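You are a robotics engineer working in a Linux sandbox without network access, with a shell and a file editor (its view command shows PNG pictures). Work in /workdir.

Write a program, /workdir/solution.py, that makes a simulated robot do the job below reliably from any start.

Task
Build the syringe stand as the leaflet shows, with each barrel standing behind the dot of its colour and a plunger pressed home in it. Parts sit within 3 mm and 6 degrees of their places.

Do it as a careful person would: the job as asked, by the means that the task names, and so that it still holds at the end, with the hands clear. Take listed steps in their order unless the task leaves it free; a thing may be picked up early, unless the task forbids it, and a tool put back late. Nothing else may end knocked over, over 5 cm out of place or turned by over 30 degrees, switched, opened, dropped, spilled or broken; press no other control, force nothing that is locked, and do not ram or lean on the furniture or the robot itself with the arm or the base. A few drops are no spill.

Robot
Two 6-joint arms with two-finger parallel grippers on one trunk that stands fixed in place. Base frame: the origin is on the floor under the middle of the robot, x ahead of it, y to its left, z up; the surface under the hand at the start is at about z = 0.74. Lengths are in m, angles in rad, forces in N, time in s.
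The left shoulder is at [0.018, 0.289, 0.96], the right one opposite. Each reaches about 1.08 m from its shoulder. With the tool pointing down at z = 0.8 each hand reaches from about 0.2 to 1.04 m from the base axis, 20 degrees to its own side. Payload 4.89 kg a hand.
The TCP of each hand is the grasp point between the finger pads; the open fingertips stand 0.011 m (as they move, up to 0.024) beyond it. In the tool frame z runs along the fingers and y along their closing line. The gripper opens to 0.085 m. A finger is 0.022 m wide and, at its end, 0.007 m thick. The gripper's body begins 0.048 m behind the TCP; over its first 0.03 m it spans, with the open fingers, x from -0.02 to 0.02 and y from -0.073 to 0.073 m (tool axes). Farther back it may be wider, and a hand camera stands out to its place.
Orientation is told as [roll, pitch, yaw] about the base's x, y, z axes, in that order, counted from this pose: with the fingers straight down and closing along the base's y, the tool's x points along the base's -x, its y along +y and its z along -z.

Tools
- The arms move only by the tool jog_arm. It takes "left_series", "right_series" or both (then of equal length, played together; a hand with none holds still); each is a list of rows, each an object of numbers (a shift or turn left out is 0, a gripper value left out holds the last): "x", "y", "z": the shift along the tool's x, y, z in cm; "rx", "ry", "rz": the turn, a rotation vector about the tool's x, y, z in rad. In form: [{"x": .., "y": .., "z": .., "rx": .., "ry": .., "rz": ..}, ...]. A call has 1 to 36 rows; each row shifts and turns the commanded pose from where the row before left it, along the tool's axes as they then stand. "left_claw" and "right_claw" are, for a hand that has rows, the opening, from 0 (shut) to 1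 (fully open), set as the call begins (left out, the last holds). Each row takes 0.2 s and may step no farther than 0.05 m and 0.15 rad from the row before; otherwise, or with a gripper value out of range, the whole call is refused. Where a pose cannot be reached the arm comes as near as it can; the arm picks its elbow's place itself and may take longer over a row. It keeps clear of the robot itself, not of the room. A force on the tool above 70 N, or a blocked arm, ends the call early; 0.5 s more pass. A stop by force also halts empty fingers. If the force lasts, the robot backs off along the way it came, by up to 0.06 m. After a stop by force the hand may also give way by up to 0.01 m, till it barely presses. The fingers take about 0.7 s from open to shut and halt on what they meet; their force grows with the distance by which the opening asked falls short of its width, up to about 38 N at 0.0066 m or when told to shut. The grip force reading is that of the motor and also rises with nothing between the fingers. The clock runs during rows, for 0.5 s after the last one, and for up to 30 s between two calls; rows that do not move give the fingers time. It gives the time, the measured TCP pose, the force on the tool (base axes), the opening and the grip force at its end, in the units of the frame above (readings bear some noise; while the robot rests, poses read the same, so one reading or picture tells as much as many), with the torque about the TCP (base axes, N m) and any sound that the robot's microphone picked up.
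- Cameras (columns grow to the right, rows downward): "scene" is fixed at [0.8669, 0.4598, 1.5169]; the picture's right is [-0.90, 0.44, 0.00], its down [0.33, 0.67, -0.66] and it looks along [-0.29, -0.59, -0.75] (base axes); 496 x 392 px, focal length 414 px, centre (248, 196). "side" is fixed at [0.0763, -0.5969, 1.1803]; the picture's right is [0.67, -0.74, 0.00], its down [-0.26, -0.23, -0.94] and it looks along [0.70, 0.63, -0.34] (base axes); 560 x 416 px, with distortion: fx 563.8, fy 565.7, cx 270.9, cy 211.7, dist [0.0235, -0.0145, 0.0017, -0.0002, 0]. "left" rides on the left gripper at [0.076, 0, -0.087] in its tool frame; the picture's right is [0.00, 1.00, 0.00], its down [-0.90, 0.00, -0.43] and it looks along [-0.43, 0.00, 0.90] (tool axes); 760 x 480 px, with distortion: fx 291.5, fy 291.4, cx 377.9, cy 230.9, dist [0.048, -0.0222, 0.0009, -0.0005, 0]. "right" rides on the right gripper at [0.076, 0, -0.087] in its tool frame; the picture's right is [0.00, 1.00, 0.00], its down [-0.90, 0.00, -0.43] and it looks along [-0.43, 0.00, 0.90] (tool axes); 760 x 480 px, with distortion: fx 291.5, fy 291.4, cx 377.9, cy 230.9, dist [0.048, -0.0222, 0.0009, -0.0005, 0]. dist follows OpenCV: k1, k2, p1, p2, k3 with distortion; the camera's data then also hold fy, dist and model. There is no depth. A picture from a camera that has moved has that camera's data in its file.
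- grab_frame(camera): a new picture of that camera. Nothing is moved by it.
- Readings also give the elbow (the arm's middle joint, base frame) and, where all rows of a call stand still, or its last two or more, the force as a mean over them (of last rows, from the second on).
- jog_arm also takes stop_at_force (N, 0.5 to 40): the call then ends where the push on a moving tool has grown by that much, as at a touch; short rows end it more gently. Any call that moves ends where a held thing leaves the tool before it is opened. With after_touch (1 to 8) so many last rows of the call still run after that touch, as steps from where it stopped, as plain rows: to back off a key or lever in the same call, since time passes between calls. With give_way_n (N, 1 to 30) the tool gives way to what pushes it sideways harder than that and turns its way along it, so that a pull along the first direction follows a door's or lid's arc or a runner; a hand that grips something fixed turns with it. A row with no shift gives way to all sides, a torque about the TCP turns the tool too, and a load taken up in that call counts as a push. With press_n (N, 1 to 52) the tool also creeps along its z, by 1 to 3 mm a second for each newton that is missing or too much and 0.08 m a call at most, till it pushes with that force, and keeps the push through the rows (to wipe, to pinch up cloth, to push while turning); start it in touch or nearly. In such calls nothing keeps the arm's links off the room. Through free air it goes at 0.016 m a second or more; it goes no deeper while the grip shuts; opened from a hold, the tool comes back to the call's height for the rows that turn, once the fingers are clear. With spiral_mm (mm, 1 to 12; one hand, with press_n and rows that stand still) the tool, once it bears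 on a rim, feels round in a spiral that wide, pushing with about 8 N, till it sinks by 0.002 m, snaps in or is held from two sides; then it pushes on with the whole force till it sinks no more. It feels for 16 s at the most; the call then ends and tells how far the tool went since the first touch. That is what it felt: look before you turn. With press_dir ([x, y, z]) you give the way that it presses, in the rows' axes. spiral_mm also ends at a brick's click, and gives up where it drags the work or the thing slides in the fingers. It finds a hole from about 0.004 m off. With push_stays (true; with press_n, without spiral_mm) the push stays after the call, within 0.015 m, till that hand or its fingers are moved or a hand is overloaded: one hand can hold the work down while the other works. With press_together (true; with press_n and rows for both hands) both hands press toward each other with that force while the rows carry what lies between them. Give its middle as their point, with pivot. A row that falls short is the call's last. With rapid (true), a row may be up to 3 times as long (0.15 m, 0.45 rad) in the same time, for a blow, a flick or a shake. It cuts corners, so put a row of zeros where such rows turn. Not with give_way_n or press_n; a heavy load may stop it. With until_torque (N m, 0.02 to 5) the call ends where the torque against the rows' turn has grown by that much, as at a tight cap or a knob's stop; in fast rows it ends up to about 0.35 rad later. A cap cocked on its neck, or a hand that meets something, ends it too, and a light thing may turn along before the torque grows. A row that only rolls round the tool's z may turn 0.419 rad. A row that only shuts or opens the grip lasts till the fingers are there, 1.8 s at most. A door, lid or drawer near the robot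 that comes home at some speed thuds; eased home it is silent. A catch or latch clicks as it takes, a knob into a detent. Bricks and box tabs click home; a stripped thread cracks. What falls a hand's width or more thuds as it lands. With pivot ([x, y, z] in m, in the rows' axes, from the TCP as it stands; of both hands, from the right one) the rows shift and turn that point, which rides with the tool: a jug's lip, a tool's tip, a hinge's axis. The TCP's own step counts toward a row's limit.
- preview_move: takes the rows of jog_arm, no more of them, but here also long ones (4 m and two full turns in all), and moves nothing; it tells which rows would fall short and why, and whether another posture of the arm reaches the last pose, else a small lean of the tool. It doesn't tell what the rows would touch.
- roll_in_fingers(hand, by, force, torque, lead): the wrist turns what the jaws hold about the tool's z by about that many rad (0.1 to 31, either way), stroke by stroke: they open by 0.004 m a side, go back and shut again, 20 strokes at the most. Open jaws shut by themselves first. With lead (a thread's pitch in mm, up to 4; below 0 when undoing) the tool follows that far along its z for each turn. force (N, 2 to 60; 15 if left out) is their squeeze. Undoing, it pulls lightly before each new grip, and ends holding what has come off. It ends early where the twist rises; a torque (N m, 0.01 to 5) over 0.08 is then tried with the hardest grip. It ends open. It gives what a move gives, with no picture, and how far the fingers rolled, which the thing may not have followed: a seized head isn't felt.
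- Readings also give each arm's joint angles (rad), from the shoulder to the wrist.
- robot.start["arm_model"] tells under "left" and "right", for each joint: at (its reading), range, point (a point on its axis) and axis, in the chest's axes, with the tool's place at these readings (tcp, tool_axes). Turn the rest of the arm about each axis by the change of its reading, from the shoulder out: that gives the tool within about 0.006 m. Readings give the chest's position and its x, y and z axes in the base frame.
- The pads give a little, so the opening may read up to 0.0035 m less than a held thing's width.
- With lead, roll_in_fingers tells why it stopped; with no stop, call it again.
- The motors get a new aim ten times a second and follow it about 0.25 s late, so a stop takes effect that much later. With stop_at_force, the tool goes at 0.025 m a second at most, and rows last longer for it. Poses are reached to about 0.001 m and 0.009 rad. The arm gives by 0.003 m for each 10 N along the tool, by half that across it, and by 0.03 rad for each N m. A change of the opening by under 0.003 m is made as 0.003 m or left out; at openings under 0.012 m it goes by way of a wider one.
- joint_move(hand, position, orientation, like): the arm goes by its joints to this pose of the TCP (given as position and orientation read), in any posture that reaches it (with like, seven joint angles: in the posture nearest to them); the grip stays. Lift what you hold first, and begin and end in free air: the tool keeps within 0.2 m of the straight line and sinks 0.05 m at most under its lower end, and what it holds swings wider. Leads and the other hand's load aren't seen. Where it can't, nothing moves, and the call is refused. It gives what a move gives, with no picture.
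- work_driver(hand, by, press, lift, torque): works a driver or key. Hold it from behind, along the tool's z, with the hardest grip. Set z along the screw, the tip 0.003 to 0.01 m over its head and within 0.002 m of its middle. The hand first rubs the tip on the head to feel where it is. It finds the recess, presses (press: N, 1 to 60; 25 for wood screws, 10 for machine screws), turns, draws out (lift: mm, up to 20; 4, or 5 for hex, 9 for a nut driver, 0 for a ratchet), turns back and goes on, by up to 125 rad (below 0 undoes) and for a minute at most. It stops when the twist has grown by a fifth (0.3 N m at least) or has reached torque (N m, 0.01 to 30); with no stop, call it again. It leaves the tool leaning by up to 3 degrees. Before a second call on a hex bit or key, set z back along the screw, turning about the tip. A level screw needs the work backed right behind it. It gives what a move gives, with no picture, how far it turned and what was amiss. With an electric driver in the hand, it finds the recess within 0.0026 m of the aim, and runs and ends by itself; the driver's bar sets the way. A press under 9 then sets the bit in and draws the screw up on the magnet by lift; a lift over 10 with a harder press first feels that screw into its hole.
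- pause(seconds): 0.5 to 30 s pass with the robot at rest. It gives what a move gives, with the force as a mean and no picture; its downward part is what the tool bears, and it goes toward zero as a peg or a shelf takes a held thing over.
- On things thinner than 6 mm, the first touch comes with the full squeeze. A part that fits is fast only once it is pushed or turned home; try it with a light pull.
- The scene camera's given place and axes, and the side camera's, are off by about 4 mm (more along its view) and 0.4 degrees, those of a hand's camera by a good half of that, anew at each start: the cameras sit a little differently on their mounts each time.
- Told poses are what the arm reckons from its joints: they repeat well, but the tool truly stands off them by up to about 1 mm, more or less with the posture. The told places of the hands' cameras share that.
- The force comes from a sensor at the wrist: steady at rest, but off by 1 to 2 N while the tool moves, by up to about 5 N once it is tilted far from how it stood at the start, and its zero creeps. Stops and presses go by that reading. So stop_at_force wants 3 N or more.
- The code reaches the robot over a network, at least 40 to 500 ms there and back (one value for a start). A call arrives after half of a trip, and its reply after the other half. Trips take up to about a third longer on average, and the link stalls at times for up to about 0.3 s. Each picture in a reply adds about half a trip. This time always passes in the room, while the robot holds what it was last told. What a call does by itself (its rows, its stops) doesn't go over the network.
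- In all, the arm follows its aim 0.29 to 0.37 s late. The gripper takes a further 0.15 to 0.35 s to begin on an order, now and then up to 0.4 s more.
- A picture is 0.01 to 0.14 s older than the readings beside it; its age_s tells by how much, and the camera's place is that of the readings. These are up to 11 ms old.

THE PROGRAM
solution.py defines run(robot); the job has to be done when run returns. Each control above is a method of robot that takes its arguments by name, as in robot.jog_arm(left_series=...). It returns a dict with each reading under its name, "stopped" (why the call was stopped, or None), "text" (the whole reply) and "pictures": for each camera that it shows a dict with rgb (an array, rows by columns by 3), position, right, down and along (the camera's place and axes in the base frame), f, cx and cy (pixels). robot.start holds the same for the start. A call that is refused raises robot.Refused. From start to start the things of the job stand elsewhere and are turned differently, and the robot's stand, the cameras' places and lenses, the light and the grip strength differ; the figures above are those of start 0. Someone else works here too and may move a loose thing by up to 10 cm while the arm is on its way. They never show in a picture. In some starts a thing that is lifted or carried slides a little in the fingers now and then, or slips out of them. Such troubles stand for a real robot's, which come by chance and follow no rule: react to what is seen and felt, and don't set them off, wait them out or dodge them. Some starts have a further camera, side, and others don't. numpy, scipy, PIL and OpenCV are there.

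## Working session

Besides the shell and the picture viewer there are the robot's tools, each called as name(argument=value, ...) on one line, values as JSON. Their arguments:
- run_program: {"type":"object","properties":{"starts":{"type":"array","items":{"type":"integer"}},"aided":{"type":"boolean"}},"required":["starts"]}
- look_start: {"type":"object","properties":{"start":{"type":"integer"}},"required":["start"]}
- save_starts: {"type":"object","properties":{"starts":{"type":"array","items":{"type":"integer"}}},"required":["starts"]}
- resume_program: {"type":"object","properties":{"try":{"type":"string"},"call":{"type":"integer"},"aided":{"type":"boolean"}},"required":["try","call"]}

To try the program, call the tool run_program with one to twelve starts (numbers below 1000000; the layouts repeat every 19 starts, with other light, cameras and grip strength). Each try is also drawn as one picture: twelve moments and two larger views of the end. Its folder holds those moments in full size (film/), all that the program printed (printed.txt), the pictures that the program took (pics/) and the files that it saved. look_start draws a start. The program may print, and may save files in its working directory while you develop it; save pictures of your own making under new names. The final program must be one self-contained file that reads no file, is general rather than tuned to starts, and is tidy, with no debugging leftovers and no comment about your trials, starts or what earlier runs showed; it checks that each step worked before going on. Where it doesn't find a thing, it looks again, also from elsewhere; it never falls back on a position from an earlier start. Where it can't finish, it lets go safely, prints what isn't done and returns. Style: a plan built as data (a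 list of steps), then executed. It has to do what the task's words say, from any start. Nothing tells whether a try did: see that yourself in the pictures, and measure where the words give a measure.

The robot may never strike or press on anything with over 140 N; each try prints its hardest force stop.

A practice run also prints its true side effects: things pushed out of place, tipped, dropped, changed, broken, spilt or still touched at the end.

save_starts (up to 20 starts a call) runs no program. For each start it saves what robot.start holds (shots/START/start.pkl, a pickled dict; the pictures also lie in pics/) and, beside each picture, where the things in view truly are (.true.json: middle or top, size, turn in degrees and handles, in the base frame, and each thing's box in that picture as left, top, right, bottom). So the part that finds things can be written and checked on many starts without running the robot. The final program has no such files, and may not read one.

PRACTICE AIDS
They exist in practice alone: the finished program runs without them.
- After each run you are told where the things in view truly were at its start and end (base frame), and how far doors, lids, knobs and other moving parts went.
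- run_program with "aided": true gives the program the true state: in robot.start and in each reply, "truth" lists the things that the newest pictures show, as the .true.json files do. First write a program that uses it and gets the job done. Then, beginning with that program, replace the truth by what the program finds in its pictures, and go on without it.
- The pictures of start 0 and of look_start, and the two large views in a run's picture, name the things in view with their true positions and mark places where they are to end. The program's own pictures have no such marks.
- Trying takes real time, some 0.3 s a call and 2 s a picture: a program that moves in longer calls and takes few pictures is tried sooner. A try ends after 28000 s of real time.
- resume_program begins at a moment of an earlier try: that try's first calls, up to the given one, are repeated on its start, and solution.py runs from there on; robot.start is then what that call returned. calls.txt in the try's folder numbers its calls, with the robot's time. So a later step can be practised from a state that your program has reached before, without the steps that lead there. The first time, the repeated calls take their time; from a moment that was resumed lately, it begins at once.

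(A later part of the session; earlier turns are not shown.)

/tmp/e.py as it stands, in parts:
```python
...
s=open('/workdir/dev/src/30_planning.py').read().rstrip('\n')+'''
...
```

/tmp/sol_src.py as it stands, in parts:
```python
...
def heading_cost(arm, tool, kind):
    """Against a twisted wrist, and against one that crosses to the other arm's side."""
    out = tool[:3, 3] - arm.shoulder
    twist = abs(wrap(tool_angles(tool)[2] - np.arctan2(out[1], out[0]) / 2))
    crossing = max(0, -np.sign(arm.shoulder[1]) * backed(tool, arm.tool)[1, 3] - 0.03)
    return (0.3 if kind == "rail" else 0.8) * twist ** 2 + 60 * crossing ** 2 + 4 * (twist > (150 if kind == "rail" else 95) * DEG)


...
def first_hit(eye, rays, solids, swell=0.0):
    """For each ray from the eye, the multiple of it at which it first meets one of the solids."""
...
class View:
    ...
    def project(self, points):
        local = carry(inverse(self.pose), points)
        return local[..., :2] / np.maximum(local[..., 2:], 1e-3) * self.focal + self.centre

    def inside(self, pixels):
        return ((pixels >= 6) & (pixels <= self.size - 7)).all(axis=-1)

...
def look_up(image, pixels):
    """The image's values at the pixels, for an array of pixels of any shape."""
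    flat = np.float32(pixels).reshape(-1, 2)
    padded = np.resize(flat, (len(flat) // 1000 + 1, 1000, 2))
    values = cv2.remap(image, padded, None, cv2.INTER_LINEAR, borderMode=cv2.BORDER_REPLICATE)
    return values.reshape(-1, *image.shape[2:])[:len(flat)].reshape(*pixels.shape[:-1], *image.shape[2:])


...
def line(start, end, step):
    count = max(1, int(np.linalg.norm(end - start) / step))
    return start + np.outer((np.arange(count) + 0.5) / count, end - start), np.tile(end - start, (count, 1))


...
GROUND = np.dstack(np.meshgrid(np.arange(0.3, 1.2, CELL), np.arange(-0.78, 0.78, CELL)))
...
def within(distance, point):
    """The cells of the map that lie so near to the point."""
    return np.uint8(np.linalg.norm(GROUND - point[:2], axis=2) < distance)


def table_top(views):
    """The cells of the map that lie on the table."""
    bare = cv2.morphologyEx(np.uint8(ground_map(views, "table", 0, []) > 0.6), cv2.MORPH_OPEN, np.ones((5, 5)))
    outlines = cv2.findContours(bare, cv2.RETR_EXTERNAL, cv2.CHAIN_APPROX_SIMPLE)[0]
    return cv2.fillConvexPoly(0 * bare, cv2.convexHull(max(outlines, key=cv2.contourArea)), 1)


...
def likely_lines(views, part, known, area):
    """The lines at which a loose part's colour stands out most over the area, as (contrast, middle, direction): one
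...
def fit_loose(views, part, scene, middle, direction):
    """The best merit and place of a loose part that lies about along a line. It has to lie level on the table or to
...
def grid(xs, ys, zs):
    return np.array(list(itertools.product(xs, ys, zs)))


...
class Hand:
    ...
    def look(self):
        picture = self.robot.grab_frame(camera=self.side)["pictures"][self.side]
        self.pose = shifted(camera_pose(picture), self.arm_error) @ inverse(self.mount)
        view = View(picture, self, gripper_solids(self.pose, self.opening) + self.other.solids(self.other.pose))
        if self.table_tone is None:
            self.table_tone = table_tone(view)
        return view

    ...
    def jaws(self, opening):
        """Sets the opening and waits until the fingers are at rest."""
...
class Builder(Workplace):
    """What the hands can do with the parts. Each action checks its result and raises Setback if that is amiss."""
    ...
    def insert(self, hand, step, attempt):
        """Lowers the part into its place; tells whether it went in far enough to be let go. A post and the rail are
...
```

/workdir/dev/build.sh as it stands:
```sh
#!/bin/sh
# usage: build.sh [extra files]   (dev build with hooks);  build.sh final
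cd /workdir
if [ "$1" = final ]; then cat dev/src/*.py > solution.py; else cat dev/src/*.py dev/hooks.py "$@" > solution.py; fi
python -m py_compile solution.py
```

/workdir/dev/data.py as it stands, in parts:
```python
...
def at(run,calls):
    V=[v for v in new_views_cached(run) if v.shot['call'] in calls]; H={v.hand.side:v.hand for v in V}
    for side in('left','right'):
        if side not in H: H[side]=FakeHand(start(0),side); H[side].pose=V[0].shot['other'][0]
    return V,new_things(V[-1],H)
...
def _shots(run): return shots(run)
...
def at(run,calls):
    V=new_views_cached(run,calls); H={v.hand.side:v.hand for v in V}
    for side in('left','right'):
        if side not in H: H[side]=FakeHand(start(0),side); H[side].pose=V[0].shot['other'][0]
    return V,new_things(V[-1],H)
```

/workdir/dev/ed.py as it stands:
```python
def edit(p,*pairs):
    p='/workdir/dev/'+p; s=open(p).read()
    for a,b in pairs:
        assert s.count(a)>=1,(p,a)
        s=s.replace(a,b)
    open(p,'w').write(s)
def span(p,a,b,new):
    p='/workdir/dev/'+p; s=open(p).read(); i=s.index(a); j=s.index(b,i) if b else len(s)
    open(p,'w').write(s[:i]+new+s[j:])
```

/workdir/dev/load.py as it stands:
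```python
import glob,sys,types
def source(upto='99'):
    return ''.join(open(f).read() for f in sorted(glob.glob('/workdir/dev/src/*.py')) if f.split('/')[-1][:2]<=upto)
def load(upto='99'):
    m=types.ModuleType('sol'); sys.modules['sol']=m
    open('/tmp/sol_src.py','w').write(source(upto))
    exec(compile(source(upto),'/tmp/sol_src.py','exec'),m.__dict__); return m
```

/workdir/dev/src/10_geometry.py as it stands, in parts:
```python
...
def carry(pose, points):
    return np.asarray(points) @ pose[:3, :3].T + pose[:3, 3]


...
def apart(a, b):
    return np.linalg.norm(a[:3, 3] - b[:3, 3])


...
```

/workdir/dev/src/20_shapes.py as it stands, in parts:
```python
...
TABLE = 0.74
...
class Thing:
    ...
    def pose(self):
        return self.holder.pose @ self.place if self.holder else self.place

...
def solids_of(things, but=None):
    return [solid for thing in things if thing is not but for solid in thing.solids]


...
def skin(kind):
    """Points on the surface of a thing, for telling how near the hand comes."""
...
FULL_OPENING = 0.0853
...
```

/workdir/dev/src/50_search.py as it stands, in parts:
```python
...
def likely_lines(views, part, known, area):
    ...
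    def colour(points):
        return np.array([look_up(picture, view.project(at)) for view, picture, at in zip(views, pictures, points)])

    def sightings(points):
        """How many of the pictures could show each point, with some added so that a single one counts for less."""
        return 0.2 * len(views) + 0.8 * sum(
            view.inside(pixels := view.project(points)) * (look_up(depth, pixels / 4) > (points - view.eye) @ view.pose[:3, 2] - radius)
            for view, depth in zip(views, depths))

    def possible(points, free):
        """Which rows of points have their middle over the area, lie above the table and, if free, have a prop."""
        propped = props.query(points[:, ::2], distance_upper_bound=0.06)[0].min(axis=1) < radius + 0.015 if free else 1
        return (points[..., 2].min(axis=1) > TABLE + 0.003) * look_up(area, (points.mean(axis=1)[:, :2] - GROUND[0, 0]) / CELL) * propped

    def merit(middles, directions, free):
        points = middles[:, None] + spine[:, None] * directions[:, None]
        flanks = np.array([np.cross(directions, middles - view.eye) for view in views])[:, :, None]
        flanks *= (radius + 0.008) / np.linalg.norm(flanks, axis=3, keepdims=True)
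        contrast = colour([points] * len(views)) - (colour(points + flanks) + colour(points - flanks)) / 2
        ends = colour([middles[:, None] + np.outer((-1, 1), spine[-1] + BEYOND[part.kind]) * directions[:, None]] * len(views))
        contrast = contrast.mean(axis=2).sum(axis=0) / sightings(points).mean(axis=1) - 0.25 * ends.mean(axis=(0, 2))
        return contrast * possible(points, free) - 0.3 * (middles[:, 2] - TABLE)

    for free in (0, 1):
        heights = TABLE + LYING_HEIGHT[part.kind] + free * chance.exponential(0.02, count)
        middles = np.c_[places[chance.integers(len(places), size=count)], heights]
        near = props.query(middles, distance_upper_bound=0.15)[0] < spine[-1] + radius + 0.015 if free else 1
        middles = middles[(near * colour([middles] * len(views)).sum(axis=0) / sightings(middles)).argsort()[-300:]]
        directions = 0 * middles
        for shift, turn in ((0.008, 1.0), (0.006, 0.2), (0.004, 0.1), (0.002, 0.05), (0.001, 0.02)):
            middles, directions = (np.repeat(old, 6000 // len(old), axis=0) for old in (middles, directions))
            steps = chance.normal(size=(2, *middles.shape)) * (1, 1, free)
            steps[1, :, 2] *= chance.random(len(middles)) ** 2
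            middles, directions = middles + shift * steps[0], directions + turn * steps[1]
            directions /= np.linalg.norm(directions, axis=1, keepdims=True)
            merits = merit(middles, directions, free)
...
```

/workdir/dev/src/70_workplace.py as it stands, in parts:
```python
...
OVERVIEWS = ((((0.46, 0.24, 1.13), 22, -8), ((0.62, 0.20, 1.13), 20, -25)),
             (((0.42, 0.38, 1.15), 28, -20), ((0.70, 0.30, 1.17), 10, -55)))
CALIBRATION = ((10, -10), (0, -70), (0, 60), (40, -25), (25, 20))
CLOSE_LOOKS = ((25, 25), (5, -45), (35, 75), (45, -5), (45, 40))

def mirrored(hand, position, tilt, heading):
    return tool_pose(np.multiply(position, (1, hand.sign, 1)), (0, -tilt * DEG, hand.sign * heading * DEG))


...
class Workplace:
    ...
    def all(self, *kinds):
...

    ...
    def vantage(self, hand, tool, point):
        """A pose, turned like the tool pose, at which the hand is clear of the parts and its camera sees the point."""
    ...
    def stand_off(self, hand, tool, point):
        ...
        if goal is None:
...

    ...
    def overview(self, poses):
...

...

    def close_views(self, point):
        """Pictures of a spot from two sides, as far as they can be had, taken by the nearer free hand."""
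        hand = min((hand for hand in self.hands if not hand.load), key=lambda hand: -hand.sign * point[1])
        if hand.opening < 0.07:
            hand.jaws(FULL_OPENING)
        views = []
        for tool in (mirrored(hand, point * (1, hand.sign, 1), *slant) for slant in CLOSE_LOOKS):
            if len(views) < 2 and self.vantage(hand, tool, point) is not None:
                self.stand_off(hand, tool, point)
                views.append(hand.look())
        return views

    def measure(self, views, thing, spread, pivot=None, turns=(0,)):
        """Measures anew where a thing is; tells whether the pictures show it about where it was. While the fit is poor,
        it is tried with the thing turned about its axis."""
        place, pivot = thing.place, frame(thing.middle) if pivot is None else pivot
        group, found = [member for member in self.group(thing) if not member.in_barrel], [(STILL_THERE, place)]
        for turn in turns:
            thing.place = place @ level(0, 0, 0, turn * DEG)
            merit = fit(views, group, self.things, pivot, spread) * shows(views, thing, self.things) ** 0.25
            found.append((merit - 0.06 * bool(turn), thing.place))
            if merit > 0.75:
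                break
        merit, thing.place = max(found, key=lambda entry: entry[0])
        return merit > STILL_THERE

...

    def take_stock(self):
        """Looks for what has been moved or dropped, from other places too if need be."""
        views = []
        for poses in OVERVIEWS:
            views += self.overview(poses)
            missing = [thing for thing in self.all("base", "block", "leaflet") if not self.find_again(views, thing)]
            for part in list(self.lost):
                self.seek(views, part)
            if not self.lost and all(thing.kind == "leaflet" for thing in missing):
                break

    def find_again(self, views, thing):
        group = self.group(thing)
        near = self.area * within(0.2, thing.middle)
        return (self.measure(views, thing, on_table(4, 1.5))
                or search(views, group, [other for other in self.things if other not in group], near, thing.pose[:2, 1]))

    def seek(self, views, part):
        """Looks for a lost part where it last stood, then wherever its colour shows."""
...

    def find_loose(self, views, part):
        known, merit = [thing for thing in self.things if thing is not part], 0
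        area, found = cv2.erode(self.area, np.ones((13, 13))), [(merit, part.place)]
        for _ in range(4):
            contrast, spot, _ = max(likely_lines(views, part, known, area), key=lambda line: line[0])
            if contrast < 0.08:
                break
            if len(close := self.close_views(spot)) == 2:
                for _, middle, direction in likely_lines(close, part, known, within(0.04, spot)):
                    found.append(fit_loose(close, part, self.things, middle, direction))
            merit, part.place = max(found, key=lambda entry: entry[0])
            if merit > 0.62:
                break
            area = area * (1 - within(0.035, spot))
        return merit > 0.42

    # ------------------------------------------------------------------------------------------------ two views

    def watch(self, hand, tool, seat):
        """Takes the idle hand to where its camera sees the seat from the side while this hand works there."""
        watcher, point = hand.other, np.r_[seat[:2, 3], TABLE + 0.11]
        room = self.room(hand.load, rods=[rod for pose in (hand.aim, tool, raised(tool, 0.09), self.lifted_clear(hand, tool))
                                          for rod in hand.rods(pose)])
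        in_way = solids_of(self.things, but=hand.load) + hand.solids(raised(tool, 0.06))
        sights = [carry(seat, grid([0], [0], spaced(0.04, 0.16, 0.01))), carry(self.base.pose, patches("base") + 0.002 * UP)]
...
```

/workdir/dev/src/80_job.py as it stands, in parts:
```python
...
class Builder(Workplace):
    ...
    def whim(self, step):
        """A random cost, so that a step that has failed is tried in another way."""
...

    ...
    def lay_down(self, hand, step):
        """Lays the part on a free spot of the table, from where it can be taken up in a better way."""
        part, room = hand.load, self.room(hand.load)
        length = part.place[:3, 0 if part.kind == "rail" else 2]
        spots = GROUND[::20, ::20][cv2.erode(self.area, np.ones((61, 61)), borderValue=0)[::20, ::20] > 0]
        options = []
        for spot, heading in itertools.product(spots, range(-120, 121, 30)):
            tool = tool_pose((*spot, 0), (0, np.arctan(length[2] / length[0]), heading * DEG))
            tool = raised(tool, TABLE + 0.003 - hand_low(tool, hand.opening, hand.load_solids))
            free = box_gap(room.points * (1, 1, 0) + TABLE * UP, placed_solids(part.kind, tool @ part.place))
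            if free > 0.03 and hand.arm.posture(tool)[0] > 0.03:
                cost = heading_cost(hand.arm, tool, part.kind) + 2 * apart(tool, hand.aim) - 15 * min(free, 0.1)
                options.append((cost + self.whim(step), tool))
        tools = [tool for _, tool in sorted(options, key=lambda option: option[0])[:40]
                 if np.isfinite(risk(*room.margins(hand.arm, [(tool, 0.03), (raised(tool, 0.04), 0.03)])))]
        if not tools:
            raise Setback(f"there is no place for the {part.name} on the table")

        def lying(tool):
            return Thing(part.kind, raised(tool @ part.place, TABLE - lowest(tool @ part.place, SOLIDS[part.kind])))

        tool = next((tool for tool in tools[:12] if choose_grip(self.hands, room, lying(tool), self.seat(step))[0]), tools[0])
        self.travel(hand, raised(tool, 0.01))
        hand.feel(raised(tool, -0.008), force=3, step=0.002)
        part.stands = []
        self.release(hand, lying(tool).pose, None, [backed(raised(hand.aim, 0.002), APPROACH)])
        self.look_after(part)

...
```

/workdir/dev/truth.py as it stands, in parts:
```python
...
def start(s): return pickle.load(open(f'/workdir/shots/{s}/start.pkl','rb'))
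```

```bash
cd /workdir && python - <<'EOF'
import sys; sys.path.insert(0,'dev')
from ed import *
span('src/50_search.py','    def sightings','    def possible',
'''    def pooled(values, points):
        """The mean over the pictures that could show each point; where those are few, it counts for less."""
        seen = np.array([view.inside(pixels := view.project(points))
                         * (look_up(depth, pixels / 4) > (points - view.eye) @ view.pose[:3, 2] - radius)
                         for view, depth in zip(views, depths)])
        return (values * seen).mean(axis=0) / (0.4 + 0.6 * seen.mean(axis=0))

''')
edit('src/50_search.py',
("contrast = contrast.mean(axis=2).sum(axis=0) / sightings(points).mean(axis=1) - 0.25","contrast = pooled(contrast, points).mean(axis=1) - 0.25"),
("colour([middles] * len(views)).sum(axis=0) / sightings(middles))","pooled(colour([middles] * len(views)), middles))"))
EOF
cd dev && python t_over.py 023_start7 023_start9 023_start15 023_start17 023_start18 023_start1
```

```text
023_start7 100 rail [0.58, 0.045, 0.757] 0 | 0.67 d16 0.73 d3 OK 2.1s
023_start7 207 green barrel [0.71, -0.108, 0.749] 89 | 0.72 d8 0.73 d8 OK 2.2s
023_start7 434 plunger [0.837, -0.042, 0.748] 89 | 0.10 d658 0.27 d227 WRONG [ 0.751 -0.249  0.782] 2.2s
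023_start9 76 post [0.884, 0.016, 0.797] 0 | 0.08 d107 0.48 d2 OK 1.9s
023_start9 105 rail [0.796, -0.092, 0.755] 175 | 0.66 d12 0.73 d5 OK 2.0s
023_start9 169 red barrel [0.784, -0.244, 0.749] 89 | 0.58 d16 0.54 d21 OK 2.1s
023_start9 425 plunger [0.745, -0.031, 0.75] 87 | 0.73 d4 0.76 d5 OK 2.5s
023_start15 107 rail [0.691, 0.043, 0.832] 0 | 0.15 d140 0.55 d3 OK 2.4s
023_start15 361 plunger [0.738, -0.191, 0.768] 113 | 0.26 d32 0.63 d12 OK 2.6s
023_start17 106 rail [0.735, -0.127, 0.823] 0 | 0.13 d241 0.46 d23 OK 2.3s
023_start17 134 blue barrel [0.768, 0.062, 0.769] 110 | 0.40 d28 0.62 d4 OK 2.3s
023_start17 323 plunger [0.65, -0.141, 0.748] 89 | 0.75 d7 0.28 d300 OK 2.7s
023_start18 77 post [0.642, -0.022, 0.749] 90 | 0.79 d1 0.73 d4 OK 2.2s
023_start18 135 rail [0.737, -0.054, 0.823] 0 | 0.11 d187 0.56 d13 OK 2.4s
023_start18 167 blue barrel [0.625, 0.122, 0.749] 89 | 0.80 d8 0.82 d12 OK 2.4s
023_start18 215 blue barrel [0.709, -0.615, 0.749] 89 | 0.67 d12 0.22 d653 OK 2.2s
023_start18 263 yellow barrel [0.821, 0.263, 0.749] 89 | 0.31 d10 0.20 d238 OK 2.1s
023_start18 476 plunger [0.629, -0.043, 0.748] 89 | 0.78 d7 0.41 d26 OK 2.4s
023_start1 77 post [0.887, 0.148, 0.749] 90 | 0.33 d1 0.34 d8 OK 2.0s
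```

```bash
cd /workdir && for r in runs/02[23]_*; do awk -v r=$r '/ loose /{if($NF>m)m=$NF} /sought/{ if(m>0) print r, m, $4,$5,$6,$7,$8,$9; m=0}' $r/log.txt; done | awk '{print}' | grep -v LOST | grep 023 | cut -c6-90
```

```text
023_start1 0.91 post err 0.1 -0.5 -0.5 rel
023_start1 0.89 post err -0.4 -0.3 -0.2 lean
023_start15 0.67 rail err 0.8 0.1 -0.7 rel
023_start15 0.70 plunger err 1.0 1.6 -1.2 rel
023_start15 0.75 plunger err 1.5 0.5 -0.6 lean
023_start17 0.84 blue barrel err -0.8 0.5 0.6
023_start17 0.93 blue barrel err -0.8 0.7 -0.0
023_start17 0.82 plunger err -0.0 1.4 -1.4 rel
023_start17 0.84 plunger err 0.2 0.7 -1.2 lean
023_start18 0.85 post err -1.2 0.6 -0.1 rel
023_start18 0.90 blue barrel err -0.9 0.8 -0.2
023_start18 0.92 blue barrel err -0.7 1.3 0.2
023_start18 0.90 blue barrel err -0.2 1.2 -0.1
023_start18 0.78 yellow barrel err -1.7 0.7 1.2
023_start18 0.83 plunger err -1.5 0.5 0.7 rel
023_start7 0.64 rail err 1.6 1.1 -1.1 rel
023_start7 0.83 green barrel err 1.2 1.7 -0.0
023_start7 0.95 green barrel err 1.6 1.1 -0.3
023_start7 0.53 plunger err 340.0 -354.5 -0.1 lean
023_start7 0.52 plunger err 339.6 -355.6 0.0 lean
023_start7 0.51 plunger err 339.5 -313.9 -0.0 lean
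023_start7 0.51 plunger err 339.8 -232.4 -0.1 lean
023_start7 0.54 plunger err 339.6 -353.6 -0.0 lean
023_start7 0.53 plunger err 339.8 -345.9 -0.0 lean
023_start7 0.54 plunger err 339.9 -379.4 -0.0 lean
023_start7 0.52 plunger err 339.9 -346.8 -0.0 lean
023_start9 0.58 rail err 0.5 -1.5 -1.0 rel
023_start9 0.90 red barrel err -0.0 -1.0 0.7
023_start9 0.93 red barrel err 0.2 -1.3 -0.4
023_start9 0.78 plunger err -0.4 -0.5 -0.7 rel
```

```bash
cd /workdir && python - <<'EOF'
import sys; sys.path.insert(0,'dev')
from ed import *
edit('src/70_workplace.py',
("CLOSE_LOOKS = ((25, 25), (5, -45), (35, 75), (45, -5), (45, 40))","CLOSE_LOOKS = ((25, 25), (5, -45), (35, 75), (45, -5), (45, 40), (-15, 0), (15, -85), (0, 90))"))
span('src/70_workplace.py','    def close_views','    def measure(self',
'''    def close_views(self, point, past=()):
        """Pictures of a spot from two sides, as far as they can be had, taken by the nearer free hand. Sides from which
        the spot shows past the given things come first."""
        hand = min((hand for hand in self.hands if not hand.load), key=lambda hand: -hand.sign * point[1])
        if hand.opening < 0.07:
            hand.jaws(FULL_OPENING)
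        tools, views = [mirrored(hand, point * (1, hand.sign, 1), *slant) for slant in CLOSE_LOOKS], []
        goals = [(tool, goal) for tool in tools if (goal := self.vantage(hand, tool, point)) is not None]

        def hidden(option):
            eye, spots = (option[1] @ hand.mount)[:3, 3], point + grid((-0.015, 0, 0.015), (-0.015, 0, 0.015), [0])
            return np.sum(first_hit(eye, spots - eye, solids_of(past)) < 1) // 3

        for tool, _ in sorted(goals, key=hidden)[:2]:
            self.stand_off(hand, tool, point)
            views.append(hand.look())
        return views

''')
span('src/70_workplace.py','    def take_stock','    def find_again',
'''    def take_stock(self):
        """Looks for what has been moved or dropped; if need be from other places too, and behind the base and the blocks."""
        views = []
        for poses in OVERVIEWS:
            views += self.overview(poses)
            missing = [thing for thing in self.all("base", "block", "leaflet") if not self.find_again(views, thing)]
            for part in list(self.lost):
                self.seek(views, part)
            if not self.lost and all(thing.kind == "leaflet" for thing in missing):
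                return
        for stand in self.all("base", "block"):
            behind = np.array([max(carry(stand.pose, skin(stand.kind))[:, 0]) + 0.015, stand.middle[1], TABLE + 0.01])
            if self.lost and (views := self.close_views(behind, past=self.things)):
                for part in list(self.lost):
                    self.seek(views, part)

''')
span('src/70_workplace.py','    def find_loose','    # ------------------------------------------------------------------------------------------------ two views',
'''    def find_loose(self, views, part):
        known, least = [thing for thing in self.things if thing is not part], 0.42 if part.kind == "rail" else 0.55
        area = cv2.erode(self.area, np.ones((13, 13))) * np.maximum(*(within(1.06, hand.arm.shoulder) for hand in self.hands))
        found = [(least, part.place)]
        for _ in range(3):
            contrast, spot, _ = max(likely_lines(views, part, known, area), key=lambda line: line[0])
            if contrast < 0.12 or max(merit for merit, _ in found) > least + 0.12:
                break
            if len(close := self.close_views(spot, past=known)) == 2:
                for _, middle, direction in likely_lines(close, part, known, within(0.04, spot)):
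                    found.append(fit_loose(close, part, self.things, middle, direction))
            area = area * (1 - within(0.035, spot))
        merit, part.place = max(found, key=lambda entry: entry[0])
        return merit > least

''')
EOF
cat > dev/t_lay.py <<'EOF'
# t_lay.py run:call ... : where lay_down would put the load (area map + choice)
import os,time; os.environ['UPTO']='99'
from data import *
import data
class R:
    Refused=Exception
    def __init__(s,st): s.start=st
def builder(run,call):
    sh=data._shots(run); b=Builder(R(start(int(run.split('start')[1])%19)))
    b.area=table_top(at(run,[s['call'] for s in sh[:4]])[0]); b.sides=GROUND[b.area>0,1].min()-.08,GROUND[b.area>0,1].max()+.08
    V,th=at(run,[call]); b.things=th; b.base=th[0]; return b,V
if __name__=='__main__':
    for a in sys.argv[1:]:
        run,call=a.split(':'); b,V=builder(run,int(call)); A=GROUND[b.area>0]; print(a,'table',A.min(0).round(2),A.max(0).round(2),[(t.kind,t.middle[:2].round(2).tolist()) for t in b.all('base','block','rest','leaflet')])
EOF
cd dev && python t_lay.py 023_start1:90 023_start17:146 023_start18:180 023_start9:440 2>&1 | tail; grep -n "lay_down" -A6 ../runs/023_start18/log.txt | head -30 | cut -c1-150
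```

```text
  File "/workdir/dev/t_lay.py", line 14, in <module>
    run,call=a.split(':'); b,V=builder(run,int(call)); A=GROUND[b.area>0]; print(a,'table',A.min(0).round(2),A.max(0).round(2),[(t.kind,t.middle[:2].round(2).tolist()) for t in b.all('base','block','rest','leaflet')])
                               ~~~~~~~^^^^^^^^^^^^^^^
  File "/workdir/dev/t_lay.py", line 11, in builder
    V,th=at(run,[call]); b.things=th; b.base=th[0]; return b,V
         ~~^^^^^^^^^^^^
  File "/workdir/dev/data.py", line 95, in at
    if side not in H: H[side]=FakeHand(start(0),side); H[side].pose=V[0].shot['other'][0]
                                                                    ~^^^
IndexError: list index out of range
131: 511.2 191   lay_down
132- 531.3 195       * 11 (right hand): F  [-0.1, 0.6, 1.0] [0.659, -0.5399, 0.7685]
133- 546.9 202     lines 0.92 [ 0.675 -0.541  0.749] [-1.   -0.05  0.  ] 0.92 [ 0.674 -0.541  0.751] [ 1.    0.05 -0.01]
134- 555.7 206     lines 0.92 [ 0.675 -0.541  0.749] [1.   0.05 0.  ] 0.92 [ 0.674 -0.541  0.751] [-1.   -0.05  0.  ]
135- 555.7 206     loose 0.92
136- 555.7 206     loose 0.84
137- 555.7 206   sought blue barrel err  -0.7   1.3   0.2 dyaw -0.2 lean 89.2/89 [ 0.659 -0.54   0.749] [0.51 0.51 0.81 0.94 0.93 0.96]
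```

```bash
cd /workdir/dev && python - <<'EOF'
import os; os.environ['UPTO']='99'
from t_lay import *
for run,c in (('023_start18',185),('023_start17',150),('023_start1',95)):
    sh=data._shots(run); call=min((s['call'] for s in sh),key=lambda k:abs(k-c))
    b,V=builder(run,call); A=GROUND[b.area>0]; print(run,call,'table',A.min(0).round(2),A.max(0).round(2),[(t.kind,t.middle[:2].round(2).tolist()) for t in b.all('base','block','rest','leaflet')])
EOF
sed -n 118,160p ../runs/023_start18/log.txt | cut -c1-150
```

```text
023_start18 184 table [ 0.47 -0.7 ] [1.16 0.6 ] [('base', [0.74, -0.05]), ('block', [0.67, 0.22]), ('block', [0.7, -0.33]), ('rest', [0.56, -0.08]), ('leaflet', [0.92, -0.1])]
023_start17 149 table [ 0.47 -0.75] [1.18 0.55] [('base', [0.74, -0.13]), ('block', [0.73, 0.14]), ('block', [0.72, -0.36]), ('rest', [0.56, -0.12]), ('leaflet', [0.87, -0.08])]
023_start1 96 table [ 0.52 -0.6 ] [1.2 0.7] [('base', [0.82, 0.07]), ('block', [0.79, -0.16]), ('block', [0.74, 0.33]), ('rest', [0.62, 0.05]), ('leaflet', [0.93, 0.13])]
 462.6 175     track lrlr block q 0.89 c 0.95 err   0.0   0.6  -0.7 dyaw -0.2  
 462.6 175     track lrlr block q 0.78 c 0.66 err  -3.7   0.5  -1.3 dyaw -0.1  
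 462.6 175     track lrlr leaflet q 0.66 c 0.79   
 462.6 175     lines 0.80 [0.627 0.13  0.749] [-0.37 -0.93  0.  ] 0.83 [0.628 0.132 0.749] [-0.28 -0.95 -0.15]
 477.1 180     lines 0.89 [0.632 0.136 0.749] [-0.3  -0.95  0.  ] 0.91 [0.621 0.134 0.769] [ 0.36  0.92 -0.15]
 477.1 180     loose 0.90
 477.1 180     loose 0.63
 477.1 180   sought blue barrel err  -0.9   0.8  -0.2 rel   0.8   0.0   0.6 dyaw -0.3 lean 88.9/89 [0.624 0.123 0.749] [0.63 0.7  0.97 0.32 0.39 0.81]
 477.1 180 == build in the blue barrel 0.069
 477.1 180   fetch right 0.624 0.122 0.767 r0 t1 h70 ahead 18.0
 493.2 184     track r blue barrel q 0.91 c 0.92 err  -1.1   0.7   0.1 rel   0.5  -0.1   0.9 dyaw 0.1 lean 88.9/89  
 501.4 187     track r blue barrel q 0.94 c 0.91 err  -1.4   0.6   0.2 rel   0.2  -0.2   1.0 dyaw 0.1 lean 88.9/89  
 507.1 189   fetched op 0.0171
 511.2 191   lay_down
 531.3 195       * 11 (right hand): F  [-0.1, 0.6, 1.0] [0.659, -0.5399, 0.7685]
 546.9 202     lines 0.92 [ 0.675 -0.541  0.749] [-1.   -0.05  0.  ] 0.92 [ 0.674 -0.541  0.751] [ 1.    0.05 -0.01]
 555.7 206     lines 0.92 [ 0.675 -0.541  0.749] [1.   0.05 0.  ] 0.92 [ 0.674 -0.541  0.751] [-1.   -0.05  0.  ]
 555.7 206     loose 0.92
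 555.7 206     loose 0.84
 555.7 206   sought blue barrel err  -0.7   1.3   0.2 dyaw -0.2 lean 89.2/89 [ 0.659 -0.54   0.749] [0.51 0.51 0.81 0.94 0.93 0.96]
 555.7 206   fetch right 0.705 -0.540 0.768 r-0 t-24 h-0 ahead 20.5
 563.9 209     track r blue barrel q 0.91 c 0.89 err  -0.6   1.2   0.6 dyaw -0.2 lean 89.2/89  
 572.3 212     track r blue barrel q 0.01 c 0.02 err -49.6  81.2  -0.4 dyaw 3.8 lean 89.2/88  MISSING
 572.3 212 !!!! track the blue barrel is not where it was fits [0.89 0.01 0.02]
 572.3 212   recover
 581.2 215   take_stock
 594.9 223     track lrlr base q 0.85 c 0.93 err  -1.7   0.6  -0.6 dyaw -0.1  
 594.9 223     track lrlr block q 0.88 c 0.95 err   0.1   0.6  -0.7 dyaw -0.1  
 594.9 223     track lrlr block q 0.77 c 0.73 err  -3.9   0.3  -1.3 dyaw -0.1  
 594.9 223     track lrlr leaflet q 0.64 c 0.84   
 594.9 223     lines 0.56 [ 0.725 -0.616  0.749] [-0.99  0.14  0.  ] 0.57 [ 0.725 -0.62   0.746] [-1.    0.01 -0.08]
 609.4 228     lines 0.91 [ 0.724 -0.617  0.749] [-1.    0.02  0.  ] 0.92 [ 0.715 -0.614  0.752] [-0.98  0.1  -0.15]
 609.4 228     loose 0.90
 609.4 228     loose 0.82
 609.4 228   sought blue barrel err  -0.2   1.2  -0.1 dyaw -0.4 lean 89.1/89 [ 0.709 -0.614  0.749] [0.43 0.44 0.81 0.91 0.92 0.93]
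 609.4 228 == build in the red barrel -0.069
 609.4 228   fetch right 0.691 -0.360 0.841 r0 t50 h41 ahead 12.0
 619.4 231     track r block q 0.87 c 0.65 err  -0.4   0.5   0.3 dyaw -0.2  
 625.5 234     track r block q 0.88 c 0.70 err  -1.1   0.5   0.4 dyaw -0.1  
 625.5 234     track rr red barrel q 0.92 c 0.64 err  -0.8   0.2  -0.2 dyaw -2.6 lean 0.2/0  
 631.4 236   fetched op 0.0171
 633.4 237   bring
 642.8 239     watch 0.809 0.061 1.084 r0 t40 h-105
```

```bash
cd /workdir && python - <<'EOF'
import sys; sys.path.insert(0,'dev')
from ed import *
edit('src/80_job.py',
("""                cost = heading_cost(hand.arm, tool, part.kind) + 2 * apart(tool, hand.aim) - 15 * min(free, 0.1)
                options.append((cost + self.whim(step), tool))
""","""                cost = heading_cost(hand.arm, tool, part.kind) + 2 * apart(tool, hand.aim) - 15 * min(free, 0.1)
                options.append((cost + 4 * max(0.7, np.linalg.norm(tool[:3, 3] - hand.arm.shoulder)) + self.whim(step), tool))
"""))
EOF
cd dev && timeout 500 python t_plan.py 0 12 2>&1 | tail -30 | cut -c1-160; cd .. && dev/build.sh dev/drops.py
```

```text
0 33s 307 r0.0 t30 9>12 w-102/39|l0.0 t30 -18>-18 w108/39|l0.0 t15 -85>-78 w138/39|l0.0 t45 27>-78 w93/39|r0.0 t45 69>-33 w-72/39|l0.0 t40 27>12 w93/39|r0.0 t40
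12 31s 312 r0.0 t30 -2>6 w-81/39|l0.0 t30 -7>-9 w84/39|l0.0 t30 -62>-84 w114/39|l0.0 t50 38>-39 w84/39|r0.0 t50 80>-2 w-74/39|l0.0 t40 -7>6 w69/39|r0.0 t40 -2>6
```

run_program(starts=[7,1,9,2,4,12], aided=true)

```text
start 7: the program ran to its end; ended at 4006 s after 1430 calls; force stops 0; side effects: none; picture: runs/024_start7/film.png
truly, at the start (base frame, m): syringe stand base middle [0.752, 0.032, 0.758], turned -75.0 degrees; stand post middle [0.633, 0.26, 0.797], turned -65.0 degrees; stand post middle [0.668, -0.187, 0.797], turned -112.0 degrees; stand rail middle [0.579, 0.046, 0.757], turned -120.0 degrees; syringe barrel middle [0.709, -0.23, 0.805], turned -22.0 degrees; syringe barrel middle [0.718, 0.326, 0.805], turned -65.0 degrees; syringe barrel middle [0.774, -0.202, 0.805], turned -112.0 degrees; syringe barrel middle [0.693, 0.259, 0.805], turned 25.0 degrees; syringe plunger middle [0.755, -0.248, 0.794], turned -112.0 degrees; syringe plunger middle [0.738, 0.28, 0.794], turned -65.0 degrees; syringe plunger middle [0.727, -0.184, 0.794], turned -112.0 degrees; syringe plunger middle [0.672, 0.305, 0.794], turned -65.0 degrees; drying block middle [0.681, 0.281, 0.758], turned -65.0 degrees; drying block middle [0.716, -0.206, 0.758], turned -112.0 degrees; rail rest middle [0.579, 0.046, 0.746], turned -120.0 degrees
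truly, at the end (base frame, m): syringe stand base middle [0.752, 0.032, 0.758], turned -75.0 degrees; stand post middle [0.734, 0.143, 0.797], turned -69.0 degrees; stand post middle [0.79, -0.073, 0.797], turned -106.0 degrees; stand rail middle [0.762, 0.035, 0.823], turned -75.0 degrees; syringe barrel middle [0.744, 0.102, 0.805], turned -76.0 degrees; syringe barrel middle [0.756, 0.058, 0.805], turned -73.0 degrees; syringe barrel middle [0.768, 0.013, 0.805], turned -77.0 degrees; syringe barrel middle [0.779, -0.032, 0.805], turned -76.0 degrees; syringe plunger middle [0.779, -0.032, 0.83], turned -102.0 degrees; syringe plunger middle [0.81, 0.017, 0.748], turned -164.0 degrees; syringe plunger middle [0.768, 0.013, 0.83], turned -90.0 degrees; syringe plunger middle [0.756, 0.058, 0.83], turned -45.0 degrees; drying block middle [0.681, 0.282, 0.758], turned -66.0 degrees
forced drop lift post
forced drop lift rail
Setback while trying to build in the rail: the rail has slipped out.
forced drop carry green barrel
Setback while trying to build in the green barrel: the green barrel has slipped out.
forced drop hover plunger
Setback while trying to build in the plunger: the plunger has slipped out.
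Setback while trying to build in the plunger: the plunger cannot be found.
Setback while trying to build in the plunger: the plunger cannot be found.
Setback while trying to build in the plunger: the plunger cannot be found.
Setback while trying to build in the plunger: the plunger cannot be found.
Setback while trying to build in the plunger: the plunger cannot be found.
Setback while trying to build in the plunger: the plunger cannot be found.
Setback while trying to build in the plunger: the plunger cannot be found.
Not done: build in the plunger, press the plunger.
VERDICT False po1.4 po0.9 ra0.5 ba0.9/-1 ba1.3/2 ba0.9/-2 ba0.7/-1 pl44.9 pl1.3 pl0.8 pl0.6

start 1: the program ran to its end; ended at 2192 s after 770 calls; force stops 0; side effects: barrel yellow is still touched; picture: runs/024_start1/film.png
truly, at the start (base frame, m): syringe stand base middle [0.819, 0.071, 0.758], turned -73.0 degrees; stand post middle [0.683, 0.337, 0.797], turned -96.0 degrees; stand post middle [0.737, -0.172, 0.797], turned -76.0 degrees; stand rail middle [0.622, 0.051, 0.757], turned -105.0 degrees; syringe barrel middle [0.795, -0.182, 0.805], turned 14.0 degrees; syringe barrel middle [0.789, 0.351, 0.805], turned -96.0 degrees; syringe barrel middle [0.831, -0.122, 0.805], turned -76.0 degrees; syringe barrel middle [0.734, 0.306, 0.805], turned -6.0 degrees; syringe plunger middle [0.844, -0.17, 0.794], turned -76.0 degrees; syringe plunger middle [0.784, 0.301, 0.794], turned -96.0 degrees; syringe plunger middle [0.783, -0.134, 0.794], turned -76.0 degrees; syringe plunger middle [0.739, 0.356, 0.794], turned -96.0 degrees; drying block middle [0.735, 0.331, 0.758], turned -96.0 degrees; drying block middle [0.787, -0.159, 0.758], turned -76.0 degrees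; rail rest middle [0.622, 0.051, 0.746], turned -105.0 degrees; syringe leaflet middle [1.019, 0.135, 0.873], turned -89.0 degrees
truly, at the end (base frame, m): syringe stand base middle [0.819, 0.071, 0.758], turned -73.0 degrees; stand post middle [0.796, 0.181, 0.797], turned -122.0 degrees; stand post middle [0.861, -0.033, 0.797], turned -87.0 degrees; stand rail middle [0.829, 0.074, 0.823], turned -73.0 degrees; syringe barrel middle [0.822, 0.095, 0.805], turned 119.0 degrees; syringe barrel middle [0.823, 0.094, 0.891], turned -73.0 degrees; syringe barrel middle [0.835, 0.052, 0.805], turned -75.0 degrees; syringe barrel middle [0.849, 0.008, 0.805], turned -73.0 degrees; syringe plunger middle [0.843, -0.17, 0.794], turned -76.0 degrees; syringe plunger middle [0.784, 0.301, 0.794], turned -96.0 degrees; syringe plunger middle [0.783, -0.134, 0.794], turned -76.0 degrees; syringe plunger middle [0.739, 0.356, 0.794], turned -96.0 degrees; syringe leaflet middle [1.019, 0.135, 0.873], turned -89.0 degrees; rail rest middle [0.62, 0.052, 0.746], turned -105.0 degrees; drying block middle [0.735, 0.331, 0.758], turned -96.0 degrees; drying block middle [0.787, -0.159, 0.758], turned -76.0 degrees
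forced drop hover post
Setback while trying to build in the post: the post has slipped out.
forced drop carry rail
Setback while trying to build in the rail: the rail has slipped out.
forced drop hover red barrel
Setback while trying to build in the red barrel: the red barrel has slipped out.
Setback while trying to build in the red barrel: the red barrel cannot be found.
Setback while trying to build in the yellow barrel: the yellow barrel does not go in.
Setback while trying to build in the yellow barrel: the yellow barrel does not go in.
Setback while trying to build in the yellow barrel: the yellow barrel does not go in.
Setback while trying to build in the yellow barrel: the yellow barrel has slipped out.
Setback while trying to build in the red barrel: no grip on the red barrel has room.
Setback while trying to build in the red barrel: no grip on the red barrel has room.
Setback while trying to build in the red barrel: no grip on the red barrel has room.
Setback while trying to build in the red barrel: the red barrel is not where it was.
Setback while trying to build in the yellow barrel: the yellow barrel does not go in.
CRASH build in the yellow barrel RuntimeError('too many setbacks')
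VERDICT False po0.3 po0.4 ra0.4 ba46.9/12 ba1.1/12 ba0.6/-2 ba0.6/0 pl166.9 pl211.7 pl196.5 pl160.6

start 9: the program ran to its end; ended at 1555 s after 612 calls; force stops 0; side effects: none; picture: runs/024_start9/film.png
truly, at the start (base frame, m): syringe stand base middle [0.89, -0.096, 0.758], turned 88.0 degrees; stand post middle [0.738, 0.142, 0.797], turned -78.0 degrees; stand post middle [0.731, -0.364, 0.797], turned -56.0 degrees; stand rail middle [0.742, -0.053, 0.757], turned -69.0 degrees; syringe barrel middle [0.79, -0.355, 0.805], turned 34.0 degrees; syringe barrel middle [0.835, 0.188, 0.805], turned -78.0 degrees; syringe barrel middle [0.804, -0.286, 0.805], turned -56.0 degrees; syringe barrel middle [0.796, 0.128, 0.805], turned 12.0 degrees; syringe plunger middle [0.831, -0.327, 0.794], turned -56.0 degrees; syringe plunger middle [0.845, 0.139, 0.794], turned -78.0 degrees; syringe plunger middle [0.762, -0.313, 0.794], turned -56.0 degrees; syringe plunger middle [0.786, 0.177, 0.794], turned -78.0 degrees; drying block middle [0.774, -0.335, 0.758], turned -56.0 degrees; drying block middle [0.789, 0.152, 0.758], turned -78.0 degrees; rail rest middle [0.742, -0.053, 0.746], turned -69.0 degrees
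truly, at the end (base frame, m): syringe stand base middle [0.891, -0.096, 0.758], turned 88.0 degrees; stand post middle [0.884, 0.016, 0.797], turned -44.0 degrees; stand post middle [0.877, -0.208, 0.797], turned -48.0 degrees; stand rail middle [0.88, -0.096, 0.823], turned -92.0 degrees; syringe barrel middle [0.878, -0.165, 0.805], turned 88.0 degrees; syringe barrel middle [0.88, -0.119, 0.805], turned -91.0 degrees; syringe barrel middle [0.881, -0.073, 0.805], turned -92.0 degrees; syringe barrel middle [0.883, -0.027, 0.805], turned -94.0 degrees; syringe plunger middle [0.878, -0.165, 0.83], turned -97.0 degrees; syringe plunger middle [0.883, -0.027, 0.83], turned -79.0 degrees; syringe plunger middle [0.88, -0.119, 0.83], turned -84.0 degrees; syringe plunger middle [0.881, -0.073, 0.83], turned -58.0 degrees
forced drop hover post
Setback while trying to build in the post: the post has slipped out.
forced drop carry rail
Setback while trying to build in the rail: the rail has slipped out.
Setback while trying to build in the rail: the fingers met something on their way to the rail.
forced drop carry red barrel
Setback while trying to build in the red barrel: the red barrel has slipped out.
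Setback while trying to build in the red barrel: the red barrel has slipped out.
forced drop hover plunger
Setback while trying to build in the plunger: the plunger has slipped out.
The stand is built.
VERDICT True po0.5 po1.0 ra1.1 ba0.9/0 ba0.7/1 ba1.0/0 ba0.7/-2 pl0.8 pl0.5 pl0.9 pl0.6

start 2: the program ran to its end; ended at 1476 s after 565 calls; force stops 0; side effects: none; picture: runs/024_start2/film.png
truly, at the start (base frame, m): syringe stand base middle [0.826, 0.055, 0.758], turned -75.0 degrees; stand post middle [0.626, 0.28, 0.797], turned -79.0 degrees; stand post middle [0.72, -0.18, 0.797], turned -116.0 degrees; stand rail middle [0.626, 0.055, 0.757], turned -82.0 degrees; syringe barrel middle [0.757, -0.227, 0.805], turned -26.0 degrees; syringe barrel middle [0.723, 0.325, 0.805], turned -79.0 degrees; syringe barrel middle [0.824, -0.204, 0.805], turned -116.0 degrees; syringe barrel middle [0.684, 0.266, 0.805], turned 11.0 degrees; syringe plunger middle [0.802, -0.249, 0.794], turned -116.0 degrees; syringe plunger middle [0.733, 0.276, 0.794], turned -79.0 degrees; syringe plunger middle [0.78, -0.182, 0.794], turned -116.0 degrees; syringe plunger middle [0.674, 0.315, 0.794], turned -79.0 degrees; drying block middle [0.767, -0.203, 0.758], turned -116.0 degrees; drying block middle [0.677, 0.29, 0.758], turned -79.0 degrees; rail rest middle [0.626, 0.055, 0.746], turned -82.0 degrees
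truly, at the end (base frame, m): syringe stand base middle [0.827, 0.055, 0.758], turned -75.0 degrees; stand post middle [0.808, 0.166, 0.797], turned -104.0 degrees; stand post middle [0.864, -0.051, 0.797], turned -151.0 degrees; stand rail middle [0.836, 0.058, 0.823], turned -76.0 degrees; syringe barrel middle [0.819, 0.124, 0.805], turned -77.0 degrees; syringe barrel middle [0.83, 0.08, 0.805], turned -76.0 degrees; syringe barrel middle [0.842, 0.035, 0.805], turned -75.0 degrees; syringe barrel middle [0.854, -0.009, 0.805], turned -78.0 degrees; syringe plunger middle [0.854, -0.009, 0.83], turned -103.0 degrees; syringe plunger middle [0.819, 0.124, 0.83], turned -99.0 degrees; syringe plunger middle [0.842, 0.035, 0.83], turned -86.0 degrees; syringe plunger middle [0.83, 0.08, 0.83], turned -107.0 degrees; drying block middle [0.677, 0.29, 0.758], turned -79.0 degrees
forced drop carry post
Setback while trying to build in the post: the post has slipped out.
forced drop hover rail
Setback while trying to build in the rail: the rail has slipped out.
forced drop lift red barrel
Setback while trying to build in the plunger: the plunger has slipped out.
forced drop hover plunger
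Setback while trying to build in the plunger: the plunger has slipped out.
Setback while trying to build in the plunger: the plunger has slipped out.
The stand is built.
VERDICT True po0.5 po1.7 ra0.8 ba0.6/-2 ba0.9/-1 ba0.9/0 ba0.7/-3 pl0.4 pl0.8 pl0.8 pl0.6

start 4: the program ran to its end; ended at 1500 s after 586 calls; force stops 0; side effects: none; picture: runs/024_start4/film.png
truly, at the start (base frame, m): syringe stand base middle [0.836, 0.006, 0.758], turned -69.0 degrees; stand post middle [0.761, 0.269, 0.797], turned -91.0 degrees; stand post middle [0.813, -0.277, 0.797], turned -76.0 degrees; stand rail middle [0.677, 0.007, 0.757], turned -96.0 degrees; syringe barrel middle [0.871, -0.288, 0.805], turned 14.0 degrees; syringe barrel middle [0.866, 0.292, 0.805], turned -91.0 degrees; syringe barrel middle [0.907, -0.227, 0.805], turned -76.0 degrees; syringe barrel middle [0.815, 0.243, 0.805], turned -1.0 degrees; syringe plunger middle [0.92, -0.276, 0.794], turned -76.0 degrees; syringe plunger middle [0.865, 0.242, 0.794], turned -91.0 degrees; syringe plunger middle [0.859, -0.24, 0.794], turned -76.0 degrees; syringe plunger middle [0.816, 0.293, 0.794], turned -91.0 degrees; drying block middle [0.863, -0.264, 0.758], turned -76.0 degrees; rail rest middle [0.677, 0.007, 0.746], turned -96.0 degrees
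truly, at the end (base frame, m): syringe stand base middle [0.836, 0.006, 0.758], turned -69.0 degrees; stand post middle [0.805, 0.115, 0.797], turned -99.0 degrees; stand post middle [0.884, -0.095, 0.797], turned -78.0 degrees; stand rail middle [0.844, 0.01, 0.823], turned -69.0 degrees; syringe barrel middle [0.82, 0.075, 0.805], turned -68.0 degrees; syringe barrel middle [0.836, 0.032, 0.805], turned -68.0 degrees; syringe barrel middle [0.853, -0.011, 0.805], turned -70.0 degrees; syringe barrel middle [0.869, -0.054, 0.805], turned -69.0 degrees; syringe plunger middle [0.869, -0.054, 0.83], turned -51.0 degrees; syringe plunger middle [0.82, 0.075, 0.83], turned -90.0 degrees; syringe plunger middle [0.853, -0.011, 0.83], turned -47.0 degrees; syringe plunger middle [0.836, 0.032, 0.83], turned -104.0 degrees
forced drop hover post
Setback while trying to build in the post: the post has slipped out.
Setback while trying to build in the post: the post is not where it was.
forced drop carry rail
Setback while trying to build in the rail: the rail has slipped out.
forced drop carry green barrel
Setback while trying to build in the green barrel: the green barrel has slipped out.
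forced drop lift plunger
The stand is built.
VERDICT True po0.9 po1.5 ra1.4 ba1.3/1 ba1.5/1 ba1.2/-1 ba1.4/0 pl1.2 pl1.5 pl1.1 pl1.4

start 12: the program ran to its end; ended at 2920 s after 1017 calls; force stops 0; side effects: barrel yellow on the floor; picture: runs/024_start12/film.png
truly, at the start (base frame, m): syringe stand base middle [0.921, 0.019, 0.758], turned -84.0 degrees; stand post middle [0.822, 0.278, 0.797], turned -97.0 degrees; stand post middle [0.819, -0.25, 0.797], turned -92.0 degrees; stand rail middle [0.767, -0.037, 0.757], turned -62.0 degrees; syringe barrel middle [0.872, -0.276, 0.805], turned -2.0 degrees; syringe barrel middle [0.928, 0.29, 0.805], turned -97.0 degrees; syringe barrel middle [0.923, -0.228, 0.805], turned -92.0 degrees; syringe barrel middle [0.872, 0.246, 0.805], turned -7.0 degrees; syringe plunger middle [0.922, -0.278, 0.794], turned -92.0 degrees; syringe plunger middle [0.922, 0.24, 0.794], turned -97.0 degrees; syringe plunger middle [0.873, -0.226, 0.794], turned -92.0 degrees; syringe plunger middle [0.879, 0.296, 0.794], turned -97.0 degrees; drying block middle [0.874, 0.271, 0.758], turned -97.0 degrees; drying block middle [0.871, -0.251, 0.758], turned -92.0 degrees; rail rest middle [0.767, -0.037, 0.746], turned -62.0 degrees
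truly, at the end (base frame, m): syringe stand base middle [0.921, 0.019, 0.758], turned -84.0 degrees; stand post middle [0.919, 0.132, 0.797], turned -90.0 degrees; stand post middle [0.942, -0.091, 0.797], turned -84.0 degrees; stand rail middle [0.93, 0.02, 0.823], turned -84.0 degrees; syringe barrel middle [0.923, 0.089, 0.805], turned -85.0 degrees; syringe barrel middle [0.678, 0.047, 0.009], turned 133.0 degrees; syringe barrel middle [0.933, -0.003, 0.805], turned -88.0 degrees; syringe barrel middle [0.937, -0.048, 0.805], turned -88.0 degrees; syringe plunger middle [0.937, -0.048, 0.83], turned -59.0 degrees; syringe plunger middle [0.923, 0.089, 0.83], turned -110.0 degrees; syringe plunger middle [0.933, -0.003, 0.83], turned -107.0 degrees; syringe plunger middle [0.879, 0.296, 0.794], turned -97.0 degrees
forced drop hover post
Setback while trying to build in the post: the post has slipped out.
forced drop carry rail
Setback while trying to build in the rail: the rail has slipped out.
forced drop hover yellow barrel
Setback while trying to build in the yellow barrel: the yellow barrel has slipped out.
Setback while trying to build in the yellow barrel: the yellow barrel cannot be found.
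Setback while trying to build in the yellow barrel: the yellow barrel cannot be found.
Setback while trying to build in the yellow barrel: the yellow barrel cannot be found.
Setback while trying to build in the yellow barrel: the yellow barrel cannot be found.
Setback while trying to build in the yellow barrel: the yellow barrel cannot be found.
Setback while trying to build in the yellow barrel: the yellow barrel cannot be found.
Setback while trying to build in the yellow barrel: the yellow barrel cannot be found.
forced drop carry plunger
Setback while trying to build in the plunger: the plunger has slipped out.
Not done: build in the yellow barrel, square the yellow barrel, build in the plunger, press the plunger, square the yellow barrel.
VERDICT False po0.7 po0.8 ra0.9 ba0.9/-1 ba46.1/-4 ba0.6/-4 ba1.4/-4 pl0.8 pl46.1 pl0.5 pl1.3
```

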